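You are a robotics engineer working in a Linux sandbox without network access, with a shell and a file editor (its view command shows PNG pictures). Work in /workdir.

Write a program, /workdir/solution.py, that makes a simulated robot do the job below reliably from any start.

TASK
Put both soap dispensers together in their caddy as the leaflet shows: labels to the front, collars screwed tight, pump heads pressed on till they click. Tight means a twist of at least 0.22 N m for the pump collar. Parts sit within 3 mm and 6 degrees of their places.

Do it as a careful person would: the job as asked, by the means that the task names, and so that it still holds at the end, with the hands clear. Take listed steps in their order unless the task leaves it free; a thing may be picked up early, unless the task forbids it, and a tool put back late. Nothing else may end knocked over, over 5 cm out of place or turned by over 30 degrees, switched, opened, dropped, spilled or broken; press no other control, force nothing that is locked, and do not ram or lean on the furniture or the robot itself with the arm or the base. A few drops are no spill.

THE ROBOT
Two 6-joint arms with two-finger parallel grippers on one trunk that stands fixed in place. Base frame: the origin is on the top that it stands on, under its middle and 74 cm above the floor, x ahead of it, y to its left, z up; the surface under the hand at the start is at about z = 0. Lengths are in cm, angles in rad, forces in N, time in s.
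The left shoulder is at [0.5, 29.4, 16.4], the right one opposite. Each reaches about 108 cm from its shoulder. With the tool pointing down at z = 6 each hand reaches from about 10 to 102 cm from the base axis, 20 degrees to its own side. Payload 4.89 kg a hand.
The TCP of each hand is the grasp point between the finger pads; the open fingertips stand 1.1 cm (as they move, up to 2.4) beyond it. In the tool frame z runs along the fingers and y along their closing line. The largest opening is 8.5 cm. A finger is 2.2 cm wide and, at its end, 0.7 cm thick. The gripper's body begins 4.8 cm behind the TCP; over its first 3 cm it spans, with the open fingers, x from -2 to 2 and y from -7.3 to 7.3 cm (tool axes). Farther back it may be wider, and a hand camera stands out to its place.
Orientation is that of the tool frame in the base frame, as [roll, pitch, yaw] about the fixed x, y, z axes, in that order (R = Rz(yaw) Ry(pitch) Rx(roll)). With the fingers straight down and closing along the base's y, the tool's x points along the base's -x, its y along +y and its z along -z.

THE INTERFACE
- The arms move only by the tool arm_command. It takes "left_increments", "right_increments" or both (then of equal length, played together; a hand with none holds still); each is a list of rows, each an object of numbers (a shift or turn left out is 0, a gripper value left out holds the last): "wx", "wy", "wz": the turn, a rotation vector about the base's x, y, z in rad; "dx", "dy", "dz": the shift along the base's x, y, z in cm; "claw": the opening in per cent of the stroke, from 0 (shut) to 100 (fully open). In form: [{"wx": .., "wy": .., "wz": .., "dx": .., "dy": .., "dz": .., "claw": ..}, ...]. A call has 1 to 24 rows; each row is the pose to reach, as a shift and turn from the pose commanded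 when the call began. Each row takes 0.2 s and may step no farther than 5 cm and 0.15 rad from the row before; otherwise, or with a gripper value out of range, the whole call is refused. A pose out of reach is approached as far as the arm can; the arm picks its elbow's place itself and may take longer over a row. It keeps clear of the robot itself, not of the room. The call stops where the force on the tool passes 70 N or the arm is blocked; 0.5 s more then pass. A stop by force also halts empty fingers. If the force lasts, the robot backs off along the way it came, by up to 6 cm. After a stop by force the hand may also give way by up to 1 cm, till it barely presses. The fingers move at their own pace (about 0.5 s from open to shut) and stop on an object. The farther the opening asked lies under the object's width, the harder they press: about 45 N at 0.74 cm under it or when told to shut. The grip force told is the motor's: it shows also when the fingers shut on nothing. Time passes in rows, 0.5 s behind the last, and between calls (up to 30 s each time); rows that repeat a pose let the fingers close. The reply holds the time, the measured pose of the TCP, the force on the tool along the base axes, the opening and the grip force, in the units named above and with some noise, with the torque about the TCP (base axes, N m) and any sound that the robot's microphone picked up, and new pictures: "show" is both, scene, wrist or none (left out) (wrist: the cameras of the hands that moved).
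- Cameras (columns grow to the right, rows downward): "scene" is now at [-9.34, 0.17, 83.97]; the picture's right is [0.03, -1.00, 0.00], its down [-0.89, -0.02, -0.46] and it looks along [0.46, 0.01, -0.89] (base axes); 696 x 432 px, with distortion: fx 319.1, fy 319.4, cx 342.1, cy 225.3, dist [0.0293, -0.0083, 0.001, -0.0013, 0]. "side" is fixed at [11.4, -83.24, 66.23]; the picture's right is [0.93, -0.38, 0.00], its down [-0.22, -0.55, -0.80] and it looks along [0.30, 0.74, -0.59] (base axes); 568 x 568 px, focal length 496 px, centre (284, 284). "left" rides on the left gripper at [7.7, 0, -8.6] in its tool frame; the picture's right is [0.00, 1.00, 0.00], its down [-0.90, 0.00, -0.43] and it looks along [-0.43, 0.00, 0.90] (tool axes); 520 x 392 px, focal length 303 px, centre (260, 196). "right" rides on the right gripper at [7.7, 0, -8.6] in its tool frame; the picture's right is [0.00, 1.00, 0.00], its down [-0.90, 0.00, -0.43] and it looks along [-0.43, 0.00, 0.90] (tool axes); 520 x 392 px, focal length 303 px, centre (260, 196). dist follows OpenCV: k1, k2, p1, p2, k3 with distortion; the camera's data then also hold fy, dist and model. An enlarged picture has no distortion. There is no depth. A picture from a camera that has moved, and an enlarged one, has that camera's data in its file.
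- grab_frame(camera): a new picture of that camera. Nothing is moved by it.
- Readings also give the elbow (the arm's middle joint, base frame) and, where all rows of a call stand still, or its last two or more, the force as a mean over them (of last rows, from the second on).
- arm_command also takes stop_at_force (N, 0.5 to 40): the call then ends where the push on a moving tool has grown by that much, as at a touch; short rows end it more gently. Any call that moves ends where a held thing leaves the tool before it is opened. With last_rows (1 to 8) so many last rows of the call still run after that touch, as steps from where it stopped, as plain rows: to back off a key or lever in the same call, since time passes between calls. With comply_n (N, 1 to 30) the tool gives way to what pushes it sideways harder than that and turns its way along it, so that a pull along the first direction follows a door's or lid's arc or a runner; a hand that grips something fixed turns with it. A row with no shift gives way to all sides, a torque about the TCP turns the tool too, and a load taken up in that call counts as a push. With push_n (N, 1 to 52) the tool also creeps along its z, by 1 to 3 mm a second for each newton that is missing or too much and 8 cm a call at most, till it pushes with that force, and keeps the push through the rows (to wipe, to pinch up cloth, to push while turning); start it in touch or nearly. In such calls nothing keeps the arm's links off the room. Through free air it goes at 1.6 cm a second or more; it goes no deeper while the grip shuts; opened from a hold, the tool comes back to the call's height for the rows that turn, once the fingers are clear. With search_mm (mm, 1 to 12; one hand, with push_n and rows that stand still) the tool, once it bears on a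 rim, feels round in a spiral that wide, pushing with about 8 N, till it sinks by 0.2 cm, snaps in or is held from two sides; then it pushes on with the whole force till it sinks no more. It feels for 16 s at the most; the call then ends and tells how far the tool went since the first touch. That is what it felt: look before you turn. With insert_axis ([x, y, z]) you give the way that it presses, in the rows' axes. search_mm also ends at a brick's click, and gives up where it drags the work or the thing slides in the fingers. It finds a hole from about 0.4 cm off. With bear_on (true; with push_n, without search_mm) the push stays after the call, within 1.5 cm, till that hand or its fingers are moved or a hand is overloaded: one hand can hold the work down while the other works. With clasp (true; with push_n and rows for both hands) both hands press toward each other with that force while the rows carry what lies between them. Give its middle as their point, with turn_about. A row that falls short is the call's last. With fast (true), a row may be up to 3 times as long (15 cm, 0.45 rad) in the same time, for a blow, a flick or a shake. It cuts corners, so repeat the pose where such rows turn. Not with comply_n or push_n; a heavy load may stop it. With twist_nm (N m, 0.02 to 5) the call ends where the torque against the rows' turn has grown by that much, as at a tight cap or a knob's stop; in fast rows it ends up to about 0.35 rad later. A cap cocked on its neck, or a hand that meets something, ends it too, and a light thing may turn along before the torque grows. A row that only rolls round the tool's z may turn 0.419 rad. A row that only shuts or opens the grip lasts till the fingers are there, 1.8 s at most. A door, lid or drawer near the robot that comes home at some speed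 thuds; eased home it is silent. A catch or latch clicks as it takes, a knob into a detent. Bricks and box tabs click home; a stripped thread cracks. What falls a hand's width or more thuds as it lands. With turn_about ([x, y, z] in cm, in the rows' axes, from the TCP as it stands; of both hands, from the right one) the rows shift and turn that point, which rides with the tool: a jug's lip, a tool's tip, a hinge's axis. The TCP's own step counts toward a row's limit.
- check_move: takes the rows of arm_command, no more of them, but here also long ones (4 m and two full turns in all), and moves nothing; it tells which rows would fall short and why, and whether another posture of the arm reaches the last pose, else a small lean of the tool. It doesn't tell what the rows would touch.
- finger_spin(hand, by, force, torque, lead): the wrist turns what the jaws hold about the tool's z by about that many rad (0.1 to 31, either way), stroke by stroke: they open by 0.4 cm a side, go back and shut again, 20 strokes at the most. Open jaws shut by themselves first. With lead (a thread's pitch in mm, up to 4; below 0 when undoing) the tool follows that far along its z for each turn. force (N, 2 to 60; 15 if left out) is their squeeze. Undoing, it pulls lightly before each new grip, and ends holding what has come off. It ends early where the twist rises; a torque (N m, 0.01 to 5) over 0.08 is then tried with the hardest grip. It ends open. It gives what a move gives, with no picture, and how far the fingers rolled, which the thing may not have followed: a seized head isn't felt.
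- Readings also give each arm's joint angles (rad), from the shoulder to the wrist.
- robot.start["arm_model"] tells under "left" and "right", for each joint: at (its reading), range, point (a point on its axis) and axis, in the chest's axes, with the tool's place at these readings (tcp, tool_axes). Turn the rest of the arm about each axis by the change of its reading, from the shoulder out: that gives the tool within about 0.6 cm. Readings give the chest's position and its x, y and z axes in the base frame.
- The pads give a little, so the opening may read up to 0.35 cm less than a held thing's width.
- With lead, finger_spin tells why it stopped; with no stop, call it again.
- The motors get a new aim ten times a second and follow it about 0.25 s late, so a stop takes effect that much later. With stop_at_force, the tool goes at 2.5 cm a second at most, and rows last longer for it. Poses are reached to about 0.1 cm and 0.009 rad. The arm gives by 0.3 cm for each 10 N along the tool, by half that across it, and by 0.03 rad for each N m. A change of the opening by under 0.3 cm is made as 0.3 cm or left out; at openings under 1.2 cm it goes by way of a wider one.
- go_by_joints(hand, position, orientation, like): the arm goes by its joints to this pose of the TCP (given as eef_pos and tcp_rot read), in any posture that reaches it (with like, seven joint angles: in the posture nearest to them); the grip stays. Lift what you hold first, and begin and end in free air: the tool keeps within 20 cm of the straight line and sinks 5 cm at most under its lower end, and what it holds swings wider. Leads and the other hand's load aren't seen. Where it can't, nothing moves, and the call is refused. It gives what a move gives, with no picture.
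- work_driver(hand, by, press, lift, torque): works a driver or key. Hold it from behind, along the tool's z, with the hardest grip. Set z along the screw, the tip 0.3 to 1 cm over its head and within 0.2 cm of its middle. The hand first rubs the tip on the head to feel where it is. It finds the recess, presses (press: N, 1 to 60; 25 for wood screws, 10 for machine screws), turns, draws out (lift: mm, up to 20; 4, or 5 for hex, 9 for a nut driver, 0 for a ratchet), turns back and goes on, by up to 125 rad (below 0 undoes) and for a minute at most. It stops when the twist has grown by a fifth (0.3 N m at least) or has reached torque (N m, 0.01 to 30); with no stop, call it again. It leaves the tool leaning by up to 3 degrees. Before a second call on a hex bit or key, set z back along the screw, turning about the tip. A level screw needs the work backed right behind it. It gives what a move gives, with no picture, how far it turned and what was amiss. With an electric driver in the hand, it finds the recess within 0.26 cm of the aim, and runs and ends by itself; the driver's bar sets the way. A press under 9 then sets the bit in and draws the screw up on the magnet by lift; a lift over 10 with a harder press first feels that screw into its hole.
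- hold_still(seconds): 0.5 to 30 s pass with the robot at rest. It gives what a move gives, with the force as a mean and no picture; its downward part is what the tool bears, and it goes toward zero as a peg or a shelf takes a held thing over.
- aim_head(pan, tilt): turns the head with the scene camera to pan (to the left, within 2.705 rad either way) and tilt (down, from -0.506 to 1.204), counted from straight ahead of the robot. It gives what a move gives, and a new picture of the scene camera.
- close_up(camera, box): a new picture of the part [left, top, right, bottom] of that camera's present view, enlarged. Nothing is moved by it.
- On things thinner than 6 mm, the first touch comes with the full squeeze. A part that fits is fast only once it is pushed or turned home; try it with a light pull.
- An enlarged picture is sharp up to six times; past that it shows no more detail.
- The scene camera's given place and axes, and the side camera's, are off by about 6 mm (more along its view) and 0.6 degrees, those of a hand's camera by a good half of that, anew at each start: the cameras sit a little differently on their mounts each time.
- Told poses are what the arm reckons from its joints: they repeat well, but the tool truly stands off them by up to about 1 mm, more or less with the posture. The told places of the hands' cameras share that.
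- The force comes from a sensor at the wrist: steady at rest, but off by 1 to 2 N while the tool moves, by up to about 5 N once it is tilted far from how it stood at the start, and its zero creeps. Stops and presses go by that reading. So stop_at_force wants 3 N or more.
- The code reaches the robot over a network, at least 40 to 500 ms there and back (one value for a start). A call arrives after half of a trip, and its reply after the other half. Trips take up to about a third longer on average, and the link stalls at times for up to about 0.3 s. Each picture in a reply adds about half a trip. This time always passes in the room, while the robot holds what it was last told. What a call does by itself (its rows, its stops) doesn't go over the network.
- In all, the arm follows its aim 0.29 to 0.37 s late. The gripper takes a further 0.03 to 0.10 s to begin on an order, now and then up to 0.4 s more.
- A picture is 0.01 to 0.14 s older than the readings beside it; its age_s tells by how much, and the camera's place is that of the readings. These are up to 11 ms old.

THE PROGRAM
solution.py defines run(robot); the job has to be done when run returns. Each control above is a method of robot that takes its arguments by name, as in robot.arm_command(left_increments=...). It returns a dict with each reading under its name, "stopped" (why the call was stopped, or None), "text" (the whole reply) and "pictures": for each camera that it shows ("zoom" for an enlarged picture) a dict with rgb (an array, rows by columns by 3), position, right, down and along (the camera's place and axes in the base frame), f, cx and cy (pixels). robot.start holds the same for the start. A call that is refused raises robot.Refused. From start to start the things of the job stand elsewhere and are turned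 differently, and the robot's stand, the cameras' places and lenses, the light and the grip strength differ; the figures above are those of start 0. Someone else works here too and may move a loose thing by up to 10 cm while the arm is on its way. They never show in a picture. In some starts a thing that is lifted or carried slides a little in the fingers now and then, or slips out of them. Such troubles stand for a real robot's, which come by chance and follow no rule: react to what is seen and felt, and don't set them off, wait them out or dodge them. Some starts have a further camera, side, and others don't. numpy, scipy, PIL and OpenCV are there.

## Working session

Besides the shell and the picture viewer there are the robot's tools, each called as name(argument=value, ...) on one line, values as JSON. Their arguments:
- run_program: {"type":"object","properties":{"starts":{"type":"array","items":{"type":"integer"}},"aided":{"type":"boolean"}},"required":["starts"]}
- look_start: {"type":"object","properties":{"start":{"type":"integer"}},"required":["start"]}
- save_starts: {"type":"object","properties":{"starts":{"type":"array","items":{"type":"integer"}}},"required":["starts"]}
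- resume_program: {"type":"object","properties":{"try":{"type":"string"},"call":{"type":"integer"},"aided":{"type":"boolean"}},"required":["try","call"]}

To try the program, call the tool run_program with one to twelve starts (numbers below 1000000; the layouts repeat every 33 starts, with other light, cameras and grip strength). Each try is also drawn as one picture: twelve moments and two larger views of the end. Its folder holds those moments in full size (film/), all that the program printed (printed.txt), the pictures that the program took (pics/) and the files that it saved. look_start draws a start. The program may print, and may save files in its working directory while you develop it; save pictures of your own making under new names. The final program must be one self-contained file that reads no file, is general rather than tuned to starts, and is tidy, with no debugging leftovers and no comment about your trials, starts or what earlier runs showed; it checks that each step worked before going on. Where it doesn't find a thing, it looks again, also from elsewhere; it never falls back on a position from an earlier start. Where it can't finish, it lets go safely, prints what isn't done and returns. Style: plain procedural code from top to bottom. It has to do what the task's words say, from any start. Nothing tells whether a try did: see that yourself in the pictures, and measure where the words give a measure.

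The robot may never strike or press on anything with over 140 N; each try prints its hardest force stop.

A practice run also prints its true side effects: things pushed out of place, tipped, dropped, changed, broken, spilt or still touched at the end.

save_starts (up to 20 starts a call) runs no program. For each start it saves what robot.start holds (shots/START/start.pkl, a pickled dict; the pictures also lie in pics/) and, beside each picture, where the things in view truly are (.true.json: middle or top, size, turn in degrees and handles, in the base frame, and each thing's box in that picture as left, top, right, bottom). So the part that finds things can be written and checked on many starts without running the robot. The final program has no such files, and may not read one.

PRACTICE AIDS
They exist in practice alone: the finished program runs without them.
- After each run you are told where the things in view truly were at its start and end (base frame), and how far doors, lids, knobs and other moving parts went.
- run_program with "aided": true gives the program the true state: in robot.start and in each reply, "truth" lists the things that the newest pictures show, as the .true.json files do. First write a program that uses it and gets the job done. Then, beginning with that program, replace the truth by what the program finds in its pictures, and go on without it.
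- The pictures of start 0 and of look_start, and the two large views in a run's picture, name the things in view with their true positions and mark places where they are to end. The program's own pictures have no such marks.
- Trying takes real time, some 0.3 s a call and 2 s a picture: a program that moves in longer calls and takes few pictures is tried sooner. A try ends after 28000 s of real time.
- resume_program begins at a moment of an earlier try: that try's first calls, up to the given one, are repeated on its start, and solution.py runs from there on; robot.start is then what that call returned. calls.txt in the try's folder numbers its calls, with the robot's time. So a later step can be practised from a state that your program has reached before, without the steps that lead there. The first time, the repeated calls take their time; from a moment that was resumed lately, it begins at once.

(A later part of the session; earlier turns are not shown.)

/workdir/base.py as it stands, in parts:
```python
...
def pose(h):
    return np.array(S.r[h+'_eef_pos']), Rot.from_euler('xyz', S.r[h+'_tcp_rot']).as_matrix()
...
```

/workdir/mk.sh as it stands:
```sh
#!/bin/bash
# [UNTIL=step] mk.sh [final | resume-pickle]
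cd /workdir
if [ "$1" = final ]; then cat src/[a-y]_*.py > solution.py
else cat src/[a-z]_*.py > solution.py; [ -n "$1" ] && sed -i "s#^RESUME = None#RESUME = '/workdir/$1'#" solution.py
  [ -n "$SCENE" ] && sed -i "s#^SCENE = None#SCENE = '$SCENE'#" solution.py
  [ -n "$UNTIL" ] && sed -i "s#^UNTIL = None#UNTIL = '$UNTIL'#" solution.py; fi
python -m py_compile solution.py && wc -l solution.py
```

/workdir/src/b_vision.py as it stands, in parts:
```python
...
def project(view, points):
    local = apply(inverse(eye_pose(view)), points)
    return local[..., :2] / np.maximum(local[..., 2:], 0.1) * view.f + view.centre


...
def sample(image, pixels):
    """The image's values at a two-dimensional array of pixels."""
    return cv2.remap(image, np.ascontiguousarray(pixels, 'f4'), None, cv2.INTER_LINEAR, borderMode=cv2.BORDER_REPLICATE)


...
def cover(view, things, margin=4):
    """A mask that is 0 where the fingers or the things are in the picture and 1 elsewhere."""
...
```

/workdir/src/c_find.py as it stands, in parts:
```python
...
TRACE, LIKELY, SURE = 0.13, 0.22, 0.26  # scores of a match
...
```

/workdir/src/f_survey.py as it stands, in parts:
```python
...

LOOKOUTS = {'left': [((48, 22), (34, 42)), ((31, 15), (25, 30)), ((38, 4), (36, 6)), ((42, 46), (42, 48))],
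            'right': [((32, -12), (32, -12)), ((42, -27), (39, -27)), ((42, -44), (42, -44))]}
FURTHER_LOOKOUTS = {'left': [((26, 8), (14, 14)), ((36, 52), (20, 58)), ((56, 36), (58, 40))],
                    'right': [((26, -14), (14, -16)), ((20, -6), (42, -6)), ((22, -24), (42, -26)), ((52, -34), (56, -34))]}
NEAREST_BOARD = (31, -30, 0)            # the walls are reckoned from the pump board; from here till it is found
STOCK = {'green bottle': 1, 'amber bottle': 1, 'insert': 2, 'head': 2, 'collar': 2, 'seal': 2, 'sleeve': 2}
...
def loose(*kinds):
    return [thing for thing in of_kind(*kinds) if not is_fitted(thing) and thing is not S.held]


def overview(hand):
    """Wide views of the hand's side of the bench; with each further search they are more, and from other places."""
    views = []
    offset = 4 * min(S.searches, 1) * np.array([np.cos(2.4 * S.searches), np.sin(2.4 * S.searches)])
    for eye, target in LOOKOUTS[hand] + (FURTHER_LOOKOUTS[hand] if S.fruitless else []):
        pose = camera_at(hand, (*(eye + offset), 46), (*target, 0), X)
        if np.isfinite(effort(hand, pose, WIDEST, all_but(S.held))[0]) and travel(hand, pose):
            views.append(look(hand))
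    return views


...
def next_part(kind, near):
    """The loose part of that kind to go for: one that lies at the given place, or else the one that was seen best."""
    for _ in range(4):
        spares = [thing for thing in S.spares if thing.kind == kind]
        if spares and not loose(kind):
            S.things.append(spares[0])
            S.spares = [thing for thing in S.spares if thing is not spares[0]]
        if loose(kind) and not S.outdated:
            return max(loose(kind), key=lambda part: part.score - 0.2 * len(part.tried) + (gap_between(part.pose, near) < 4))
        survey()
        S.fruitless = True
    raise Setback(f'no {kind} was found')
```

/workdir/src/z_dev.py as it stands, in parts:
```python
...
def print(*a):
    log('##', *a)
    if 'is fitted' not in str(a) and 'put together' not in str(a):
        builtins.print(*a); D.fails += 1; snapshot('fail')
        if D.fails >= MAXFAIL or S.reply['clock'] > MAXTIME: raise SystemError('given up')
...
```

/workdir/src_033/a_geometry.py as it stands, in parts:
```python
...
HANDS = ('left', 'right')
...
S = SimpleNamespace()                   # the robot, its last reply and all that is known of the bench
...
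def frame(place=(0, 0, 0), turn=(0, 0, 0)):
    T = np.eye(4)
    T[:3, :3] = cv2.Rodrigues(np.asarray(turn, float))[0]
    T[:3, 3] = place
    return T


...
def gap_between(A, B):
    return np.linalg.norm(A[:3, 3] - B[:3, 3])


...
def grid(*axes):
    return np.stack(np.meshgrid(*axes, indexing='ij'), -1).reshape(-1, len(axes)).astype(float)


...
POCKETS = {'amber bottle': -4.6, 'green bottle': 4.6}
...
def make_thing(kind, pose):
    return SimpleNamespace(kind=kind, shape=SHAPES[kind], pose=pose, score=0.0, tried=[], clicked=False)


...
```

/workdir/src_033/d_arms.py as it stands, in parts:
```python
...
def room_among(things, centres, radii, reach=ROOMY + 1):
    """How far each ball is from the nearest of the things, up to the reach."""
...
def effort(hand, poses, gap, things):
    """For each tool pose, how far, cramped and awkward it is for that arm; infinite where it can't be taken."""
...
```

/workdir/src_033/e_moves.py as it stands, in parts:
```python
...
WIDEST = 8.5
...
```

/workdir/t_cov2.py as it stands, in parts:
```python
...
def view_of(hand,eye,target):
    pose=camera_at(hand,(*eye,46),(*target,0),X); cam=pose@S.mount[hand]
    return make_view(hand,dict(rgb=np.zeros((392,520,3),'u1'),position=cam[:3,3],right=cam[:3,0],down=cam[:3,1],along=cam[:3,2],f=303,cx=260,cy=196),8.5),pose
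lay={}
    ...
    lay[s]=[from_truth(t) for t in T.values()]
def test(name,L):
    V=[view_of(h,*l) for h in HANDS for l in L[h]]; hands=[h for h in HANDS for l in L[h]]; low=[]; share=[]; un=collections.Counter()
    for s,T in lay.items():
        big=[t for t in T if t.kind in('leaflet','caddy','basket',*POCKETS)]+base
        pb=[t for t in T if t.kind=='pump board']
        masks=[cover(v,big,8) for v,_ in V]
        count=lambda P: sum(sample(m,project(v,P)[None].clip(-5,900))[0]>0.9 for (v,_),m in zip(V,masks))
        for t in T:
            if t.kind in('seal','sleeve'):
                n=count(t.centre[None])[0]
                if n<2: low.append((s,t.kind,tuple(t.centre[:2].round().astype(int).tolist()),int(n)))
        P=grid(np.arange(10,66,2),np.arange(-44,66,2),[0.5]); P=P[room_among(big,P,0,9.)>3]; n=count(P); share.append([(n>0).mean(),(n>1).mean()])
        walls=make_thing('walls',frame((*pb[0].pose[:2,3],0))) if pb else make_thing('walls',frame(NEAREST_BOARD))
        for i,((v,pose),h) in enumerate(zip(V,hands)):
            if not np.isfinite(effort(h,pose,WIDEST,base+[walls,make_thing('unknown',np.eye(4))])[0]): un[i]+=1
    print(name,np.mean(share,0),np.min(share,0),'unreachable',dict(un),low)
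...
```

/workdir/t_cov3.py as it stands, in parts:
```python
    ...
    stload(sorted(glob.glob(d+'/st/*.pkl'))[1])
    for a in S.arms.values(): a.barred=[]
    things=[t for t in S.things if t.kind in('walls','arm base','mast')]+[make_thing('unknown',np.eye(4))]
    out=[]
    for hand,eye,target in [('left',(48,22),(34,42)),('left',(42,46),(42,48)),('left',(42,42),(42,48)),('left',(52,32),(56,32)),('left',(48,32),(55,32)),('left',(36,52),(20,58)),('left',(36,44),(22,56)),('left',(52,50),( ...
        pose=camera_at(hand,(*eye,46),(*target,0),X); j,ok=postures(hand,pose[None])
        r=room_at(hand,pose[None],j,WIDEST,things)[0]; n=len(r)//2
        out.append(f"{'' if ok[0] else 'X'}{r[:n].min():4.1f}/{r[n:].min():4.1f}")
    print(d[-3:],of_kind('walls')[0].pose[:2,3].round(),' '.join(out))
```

```bash
cd /workdir && python - <<'E'
s=open('t_cov2.py').read()
s=s[:s.index("def test(")]+'''
for a in S.arms.values(): a.barred=[]
def test(name,L,unknown=True,offset=(0,0)):
    V=[view_of(h,np.add(l[0],offset),l[1]) for h in HANDS for l in L[h]]; hands=[h for h in HANDS for l in L[h]]; low=[]; share=[]; un=collections.Counter()
    for s,T in lay.items():
        big=[t for t in T if t.kind in('leaflet','caddy','basket',*POCKETS)]+base
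        pb=[t for t in T if t.kind=='pump board']
        walls=make_thing('walls',frame((*pb[0].pose[:2,3],0))) if pb else make_thing('walls',frame(NEAREST_BOARD))
        ok=[np.isfinite(effort(h,pose,WIDEST,big+[walls]+[make_thing('unknown',np.eye(4))]*unknown)[0]) for (v,pose),h in zip(V,hands)]
        un.update(i for i,o in enumerate(ok) if not o)
        masks=[cover(v,big,8)*o for (v,_),o in zip(V,ok)]
        count=lambda P: sum(sample(m,project(v,P)[None].clip(-5,900))[0]>0.9 for (v,_),m in zip(V,masks))
        for t in T:
            if t.kind in('seal','sleeve'):
                n=count(t.centre[None])[0]
                if n<2: low.append((s,t.kind,tuple(t.centre[:2].round().astype(int).tolist()),int(n)))
        P=grid(np.arange(10,62,2),np.arange(-44,66,2),[0.5]); P=P[room_among(big,P,0,9.)>3]; n=count(P); share.append([(n>0).mean(),(n>1).mean()])
    print(name,np.mean(share,0),np.min(share,0),'unreachable',dict(un),low)
test('now',LOOKOUTS)
R=LOOKOUTS['right']
test('A',{'left':[((45, 24), (34, 44)), ((31, 15), (25, 30)), ((38, 4), (36, 6)), ((47, 31), (54, 31))],'right':R})
test('B',{'left':[((45, 24), (34, 44)), ((31, 15), (25, 30)), ((38, 4), (36, 6)), ((47, 31), (54, 31)),((44,28),(46,50))],'right':R})
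test('C',{'left':[((45, 24), (34, 44)), ((31, 15), (25, 30)), ((38, 4), (36, 6)), ((46, 22), (56, 24)),((46,29),(50,46))],'right':R})
test('D',{'left':[((45, 24), (34, 44)), ((31, 15), (25, 30)), ((38, 4), (36, 6)), ((47, 30), (56, 29)),((46,29),(48,48))],'right':R+[((46,-20),(56,-20))]})
Dl={'left':[((45, 24), (34, 44)), ((31, 15), (25, 30)), ((38, 4), (36, 6)), ((47, 30), (56, 29)),((46,29),(48,48))],'right':R+[((46,-20),(56,-20))]}
F={'left':Dl['left']+[((42,46),(42,48)),((26, 8), (14, 14)), ((36, 52), (20, 58)), ((48, 44), (60, 44))],'right':Dl['right']+FURTHER_LOOKOUTS['right'][:3]+[((47,-36),(58,-36))]}
for k in (1,2,3): test('F',F,False,4*np.array([np.cos(2.4*k),np.sin(2.4*k)]))
'''
open('t_cov2.py','w').write(s)
E
OPENBLAS_NUM_THREADS=1 python t_cov2.py
```

```text
now [0.914 0.769] [0.794 0.629] unreachable {0: 10, 3: 33} [(6, 'seal', (46, 52), 1), (9, 'seal', (54, 26), 0), (11, 'seal', (38, 62), 1), (15, 'seal', (50, 30), 1), (18, 'seal', (60, 26), 0), (26, 'seal', (36, 56), 0), (32, 'seal', (43, 51), 1)]
A [0.99  0.945] [0.98  0.932] unreachable {} [(9, 'seal', (54, 26), 1), (18, 'seal', (60, 26), 1)]
B [0.993 0.965] [0.982 0.95 ] unreachable {} [(9, 'seal', (54, 26), 1), (18, 'seal', (60, 26), 1)]
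C [0.992 0.962] [0.978 0.941] unreachable {} [(18, 'seal', (60, 26), 1)]
D [0.994 0.982] [0.983 0.967] unreachable {} [(18, 'seal', (60, 26), 1)]
F [0.999 0.993] [0.99  0.981] unreachable {5: 13, 7: 20, 8: 11} []
F [0.999 0.997] [0.996 0.986] unreachable {7: 11} []
F [0.998 0.988] [0.987 0.955] unreachable {0: 10, 5: 11, 7: 18, 8: 10} []
```

```bash
cd /workdir && cat ed.py | head -30 && cp -r src src_035 && python - <<'E'
import sys; sys.path.insert(0,'/workdir')
from ed import *
s=open('src/f_survey.py').read()
a=s.index("LOOKOUTS = {"); b=s.index("NEAREST_BOARD =")
s=s[:a]+'''# Pairs of the camera's place and the point that it looks at.
LOOKOUTS = {'left': [((38, 4), (36, 6)), ((31, 15), (25, 30)), ((45, 24), (34, 44)), ((46, 29), (48, 48)), ((47, 30), (56, 29))],
            'right': [((42, -44), (42, -44)), ((42, -27), (39, -27)), ((46, -20), (56, -20)), ((32, -12), (32, -12))]}
FURTHER_LOOKOUTS = {'left': [((48, 44), (60, 44)), ((42, 46), (42, 48)), ((36, 52), (20, 58)), ((26, 8), (14, 14))],
                    'right': [((26, -14), (14, -16)), ((20, -6), (42, -6)), ((22, -24), (42, -26)), ((47, -36), (58, -36))]}
'''+s[b:]
s=s.replace("(FURTHER_LOOKOUTS[hand] if S.fruitless else [])","(FURTHER_LOOKOUTS[hand] if S.searches else [])")
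s=s.replace('''"""Wide views of the hand's side of the bench; with each further search they are more, and from other places."""''','''"""Wide views of the hand's side of the bench. Further searches take more of them, each time from other places."""''')
s=s.replace('''    """The loose part of that kind to go for: one that lies at the given place, or else the one that was seen best."""''','''    """The loose part of that kind to go for: one that lies at the given place, or else the one that was seen best.
    A doubtful one will do only after a further search."""''')
s=s.replace('''        if loose(kind) and not S.outdated:
            return max(loose(kind), key=lambda part: part.score - 0.2 * len(part.tried) + (gap_between(part.pose, near) < 4))
''','''        best = max(loose(kind), key=lambda part: part.score - 0.2 * len(part.tried) + (gap_between(part.pose, near) < 4), default=None)
        if best and not S.outdated and (best.score > LIKELY or S.searches > 1):
            return best
''')
open('src/f_survey.py','w').write(s)
E
grep -h "^     \(seal\|sleeve\|insert\|head\|collar\|amber\|green\)" runs/03[45]_start*/log.txt | awk '{k=$1; s=($1=="amber"||$1=="green")?$3:$2; if (s<0.3) print}' | cut -c1-120
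```

```text
def sub(f,a,b,n=1):
    s=open(f).read(); assert s.count(a)>=1,(f,a); assert n==0 or s.count(a)==n,(f,a,s.count(a)); open(f,'w').write(s.replace(a,b))
def func(f,name,new):
    """replace a whole top-level function"""
    import re
    s=open(f).read(); m=re.search(r'^def '+name+r'\(.*?(?=\n\n\n|\n*\Z)',s,re.S|re.M); assert m,(f,name)
    open(f,'w').write(s[:m.start()]+new.strip('\n')+s[m.end():])
A,B,C,Dd,Ee,F,G,H,Zz=['/workdir/src/'+x for x in ('a_geometry.py','b_vision.py','c_find.py','d_arms.py','e_moves.py','f_survey.py','g_handle.py','h_steps.py','z_dev.py')]
     amber bottle 0.29 at[25.22 12.93  1.93] tilt54.0 yaw-79 err[-0.06 -0.09 -0.05] truetilt56 dyaw-92
     sleeve 0.27 at[ 20.72 -25.78  -0.  ] tilt0.0 yaw-0 err[-0.08 -0.08 -0.  ] truetilt0 dyaw82
     sleeve 0.25 at[17.21  4.83 -0.  ] tilt0.0 yaw-1 err[ 0.01 -0.07 -0.  ] truetilt0 dyaw147
     insert 0.13 at[ 43.58 -29.59   1.4 ] tilt0.0 yaw-180 err[ 0.08 -0.09  0.  ] truetilt0 dyaw0
     insert 0.29 at[ 43.61 -20.55   1.4 ] tilt0.0 yaw-167 err[ 0.11 -0.05  0.  ] truetilt0 dyaw13
     sleeve 0.24 at[ 20.69 -25.74  -0.  ] tilt0.0 yaw-2 err[-0.11 -0.04 -0.  ] truetilt0 dyaw80
     sleeve 0.23 at[17.17  4.9  -0.  ] tilt0.0 yaw1 err[-0.03 -0.   -0.  ] truetilt0 dyaw149
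     insert 0.14 at[ 43.59 -29.55   1.4 ] tilt0.0 yaw180 err[ 0.09 -0.06  0.  ] truetilt0 dyaw-0
     sleeve 0.27 at[ 37.29 -14.95   1.  ] tilt0.0 yaw0 err[0.09 0.05 0.  ] truetilt0 dyaw110
     sleeve 0.25 at[39.51 -8.83  1.  ] tilt0.0 yaw0 err[0.01 0.17 0.  ] truetilt0 dyaw-89
     green bottle 0.29 at[34.83 20.15  1.  ] tilt0.0 yaw9 err[ 0.03  0.05 -0.05] truetilt0 dyaw90
     amber bottle 0.25 at[32.28 34.    1.  ] tilt18.4 yaw-44 err[-0.07  0.02 -0.04] truetilt18 dyaw2
     head 0.25 at[42.68  2.95  1.  ] tilt0.0 yaw-101 err[ 0.03  0.15 -0.  ] truetilt0 dyaw-1
     head 0.14 at[ 20.64 -38.14   0.85] tilt71.5 yaw91 err[-22.84 -38.3   -1.16] truetilt0 dyaw-169
     head 0.18 at[42.58  2.88  1.  ] tilt0.0 yaw-100 err[-0.05  0.07  0.  ] truetilt0 dyaw0
     sleeve 0.21 at[ 40.48 -34.04   1.  ] tilt0.0 yaw0 err[-0.02  0.06 -0.  ] truetilt0 dyaw70
     sleeve 0.27 at[ 11.14 -16.64  -0.  ] tilt0.0 yaw0 err[ 0.04  0.06 -0.  ] truetilt0 dyaw-64
     sleeve 0.25 at[ 39.81 -14.36  -0.  ] tilt0.0 yaw0 err[ 0.21 -0.06 -0.  ] truetilt0 dyaw-167
     seal 0.18 at[23.41 29.71  1.59] tilt125.1 yaw91 err[ 0.21 -0.12  0.36] truetilt55 dyaw1
     sleeve 0.26 at[ 39.79 -14.42   0.  ] tilt0.0 yaw0 err[ 0.19 -0.12  0.  ] truetilt0 dyaw-167
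     insert 0.29 at[34.09 14.75  2.3 ] tilt0.0 yaw179 err[-0.01  0.04  0.  ] truetilt0 dyaw-19
     sleeve 0.26 at[37.83  3.91  1.  ] tilt0.0 yaw0 err[0.13 0.01 0.  ] truetilt0 dyaw157
     sleeve 0.27 at[ 39.52 -15.05  -0.  ] tilt0.0 yaw-0 err[ 0.02 -0.05 -0.  ] truetilt0 dyaw83
     insert 0.25 at[ 38.54 -34.61   1.4 ] tilt0.0 yaw-179 err[ 0.03 -0.11  0.  ] truetilt0 dyaw1
     amber bottle 0.24 at[32.32 34.05  1.02] tilt19.1 yaw-43 err[-0.07  0.01 -0.04] truetilt18 dyaw3
     sleeve 0.29 at[ 34.41 -23.23  -0.  ] tilt0.0 yaw1 err[ 0.01 -0.03 -0.  ] truetilt0 dyaw-154
     sleeve 0.29 at[ 46.62 -13.79   0.75] tilt86.7 yaw1 err[ 7.72 -4.08 -0.81] truetilt0 dyaw-133
     sleeve 0.26 at[39.68 -9.75  1.  ] tilt0.0 yaw-1 err[ 0.18 -0.05  0.  ] truetilt0 dyaw-135
     sleeve 0.27 at[ 34.88 -34.95   1.  ] tilt0.0 yaw-1 err[-0.12  0.05  0.  ] truetilt0 dyaw-117
     seal 0.21 at[ 45.96 -26.22   1.7 ] tilt41.8 yaw-150 err[ 13.34 -30.46  -9.9 ] truetilt0 dyaw152
     sleeve 0.20 at[38.85 -0.67  1.  ] tilt0.0 yaw-1 err[-0.15 -0.27  0.  ] truetilt0 dyaw108
     sleeve 0.14 at[26.96 -5.72  1.92] tilt99.0 yaw63 err[-0.42  0.32  0.23] truetilt0 dyaw3
     sleeve 0.22 at[41.06  5.08  1.  ] tilt0.0 yaw-1 err[ 0.06 -0.02 -0.  ] truetilt0 dyaw153
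     sleeve 0.27 at[ 39.64 -28.69   1.  ] tilt0.0 yaw-0 err[-0.06  0.01  0.  ] truetilt0 dyaw34
```

```bash
cd /workdir && cat runs/03[045]_start*/log.txt runs/028_start*/log.txt | grep "^    grip" | sed 's/.*\] \([a-z ]*\) \(-\?[0-9]\.[0-9][0-9]\) at.*/\1:\2/' | python -c "
import sys,collections,numpy as np
d=collections.defaultdict(list)
for l in sys.stdin:
    try: k,v=l.strip().split(':'); d[k].append(float(v))
    except: pass
for k,v in d.items(): print(k,len(v),np.sort(v)[:22],np.median(v))
"; grep -l "^    grip.* seal 0\.[01]" runs/03[045]_start*/log.txt runs/028_start*/log.txt
```

```text
amber bottle 91 [0.13 0.27 0.32 0.33 0.34 0.34 0.34 0.35 0.35 0.35 0.36 0.37 0.37 0.37
 0.38 0.38 0.38 0.38 0.39 0.39 0.39 0.4 ] 0.43
green bottle 97 [0.28 0.29 0.3  0.31 0.31 0.33 0.33 0.34 0.34 0.34 0.34 0.34 0.35 0.35
 0.36 0.36 0.36 0.36 0.36 0.36 0.36 0.36] 0.41
seal 132 [0.02 0.05 0.08 0.09 0.11 0.11 0.12 0.12 0.12 0.13 0.15 0.16 0.16 0.16
 0.17 0.18 0.18 0.18 0.19 0.2  0.2  0.2 ] 0.34
insert 93 [0.14 0.16 0.2  0.22 0.22 0.22 0.23 0.24 0.24 0.24 0.25 0.25 0.25 0.26
 0.27 0.27 0.29 0.3  0.3  0.31 0.31 0.31] 0.38
collar 139 [0.43 0.45 0.46 0.46 0.46 0.46 0.47 0.47 0.48 0.48 0.48 0.48 0.49 0.49
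 0.49 0.49 0.49 0.49 0.5  0.5  0.5  0.5 ] 0.54
sleeve 105 [0.24 0.32 0.33 0.33 0.35 0.36 0.38 0.39 0.39 0.39 0.41 0.43 0.43 0.43
 0.44 0.44 0.44 0.45 0.46 0.46 0.46 0.46] 0.5
head 179 [0.28 0.3  0.31 0.32 0.32 0.34 0.34 0.34 0.34 0.35 0.36 0.36 0.36 0.38
 0.38 0.39 0.39 0.39 0.39 0.4  0.4  0.4 ] 0.48
runs/034_start363/log.txt
runs/034_start364/log.txt
runs/034_start391/log.txt
runs/035_start369/log.txt
runs/035_start373/log.txt
runs/028_start327/log.txt
```

```bash
cd /workdir && ./mk.sh final && awk 'length>120' solution.py | wc -l; awk 'length>130' solution.py | wc -l; awk 'length>140' solution.py | wc -l; python -m pyflakes solution.py 2>&1 | head; python -m black --version; python - <<'E'
import ast,re,collections
s=open('/workdir/solution.py').read(); t=ast.parse(s)
names=collections.Counter(re.findall(r'[A-Za-z_]\w*',s))
for n in t.body:
    if isinstance(n,(ast.FunctionDef,ast.ClassDef)) and names[n.name]<2: print('unused',n.name)
    if isinstance(n,ast.Assign):
        for x in ast.walk(n.targets[0]):
            if isinstance(x,ast.Name) and names[x.id]<2: print('unused',x.id)
for f in ast.walk(t):
    if isinstance(f,ast.FunctionDef):
        st={x.id for x in ast.walk(f) if isinstance(x,ast.Name) and isinstance(x.ctx,ast.Store)}|{a.arg for a in f.args.args}
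        ld={x.id for x in ast.walk(f) if isinstance(x,ast.Name) and isinstance(x.ctx,ast.Load)}
        if st-ld-{'_'}: print(f.name,st-ld-{'_'})
print(sum(isinstance(n,ast.FunctionDef) for n in t.body),'functions')
E
```

```text
1783 solution.py
105
36
3
python3.13: No module named pyflakes
158 functions
python3.13: No module named black
```

```bash
cd /workdir && ./mk.sh
```

```text
1964 solution.py
```

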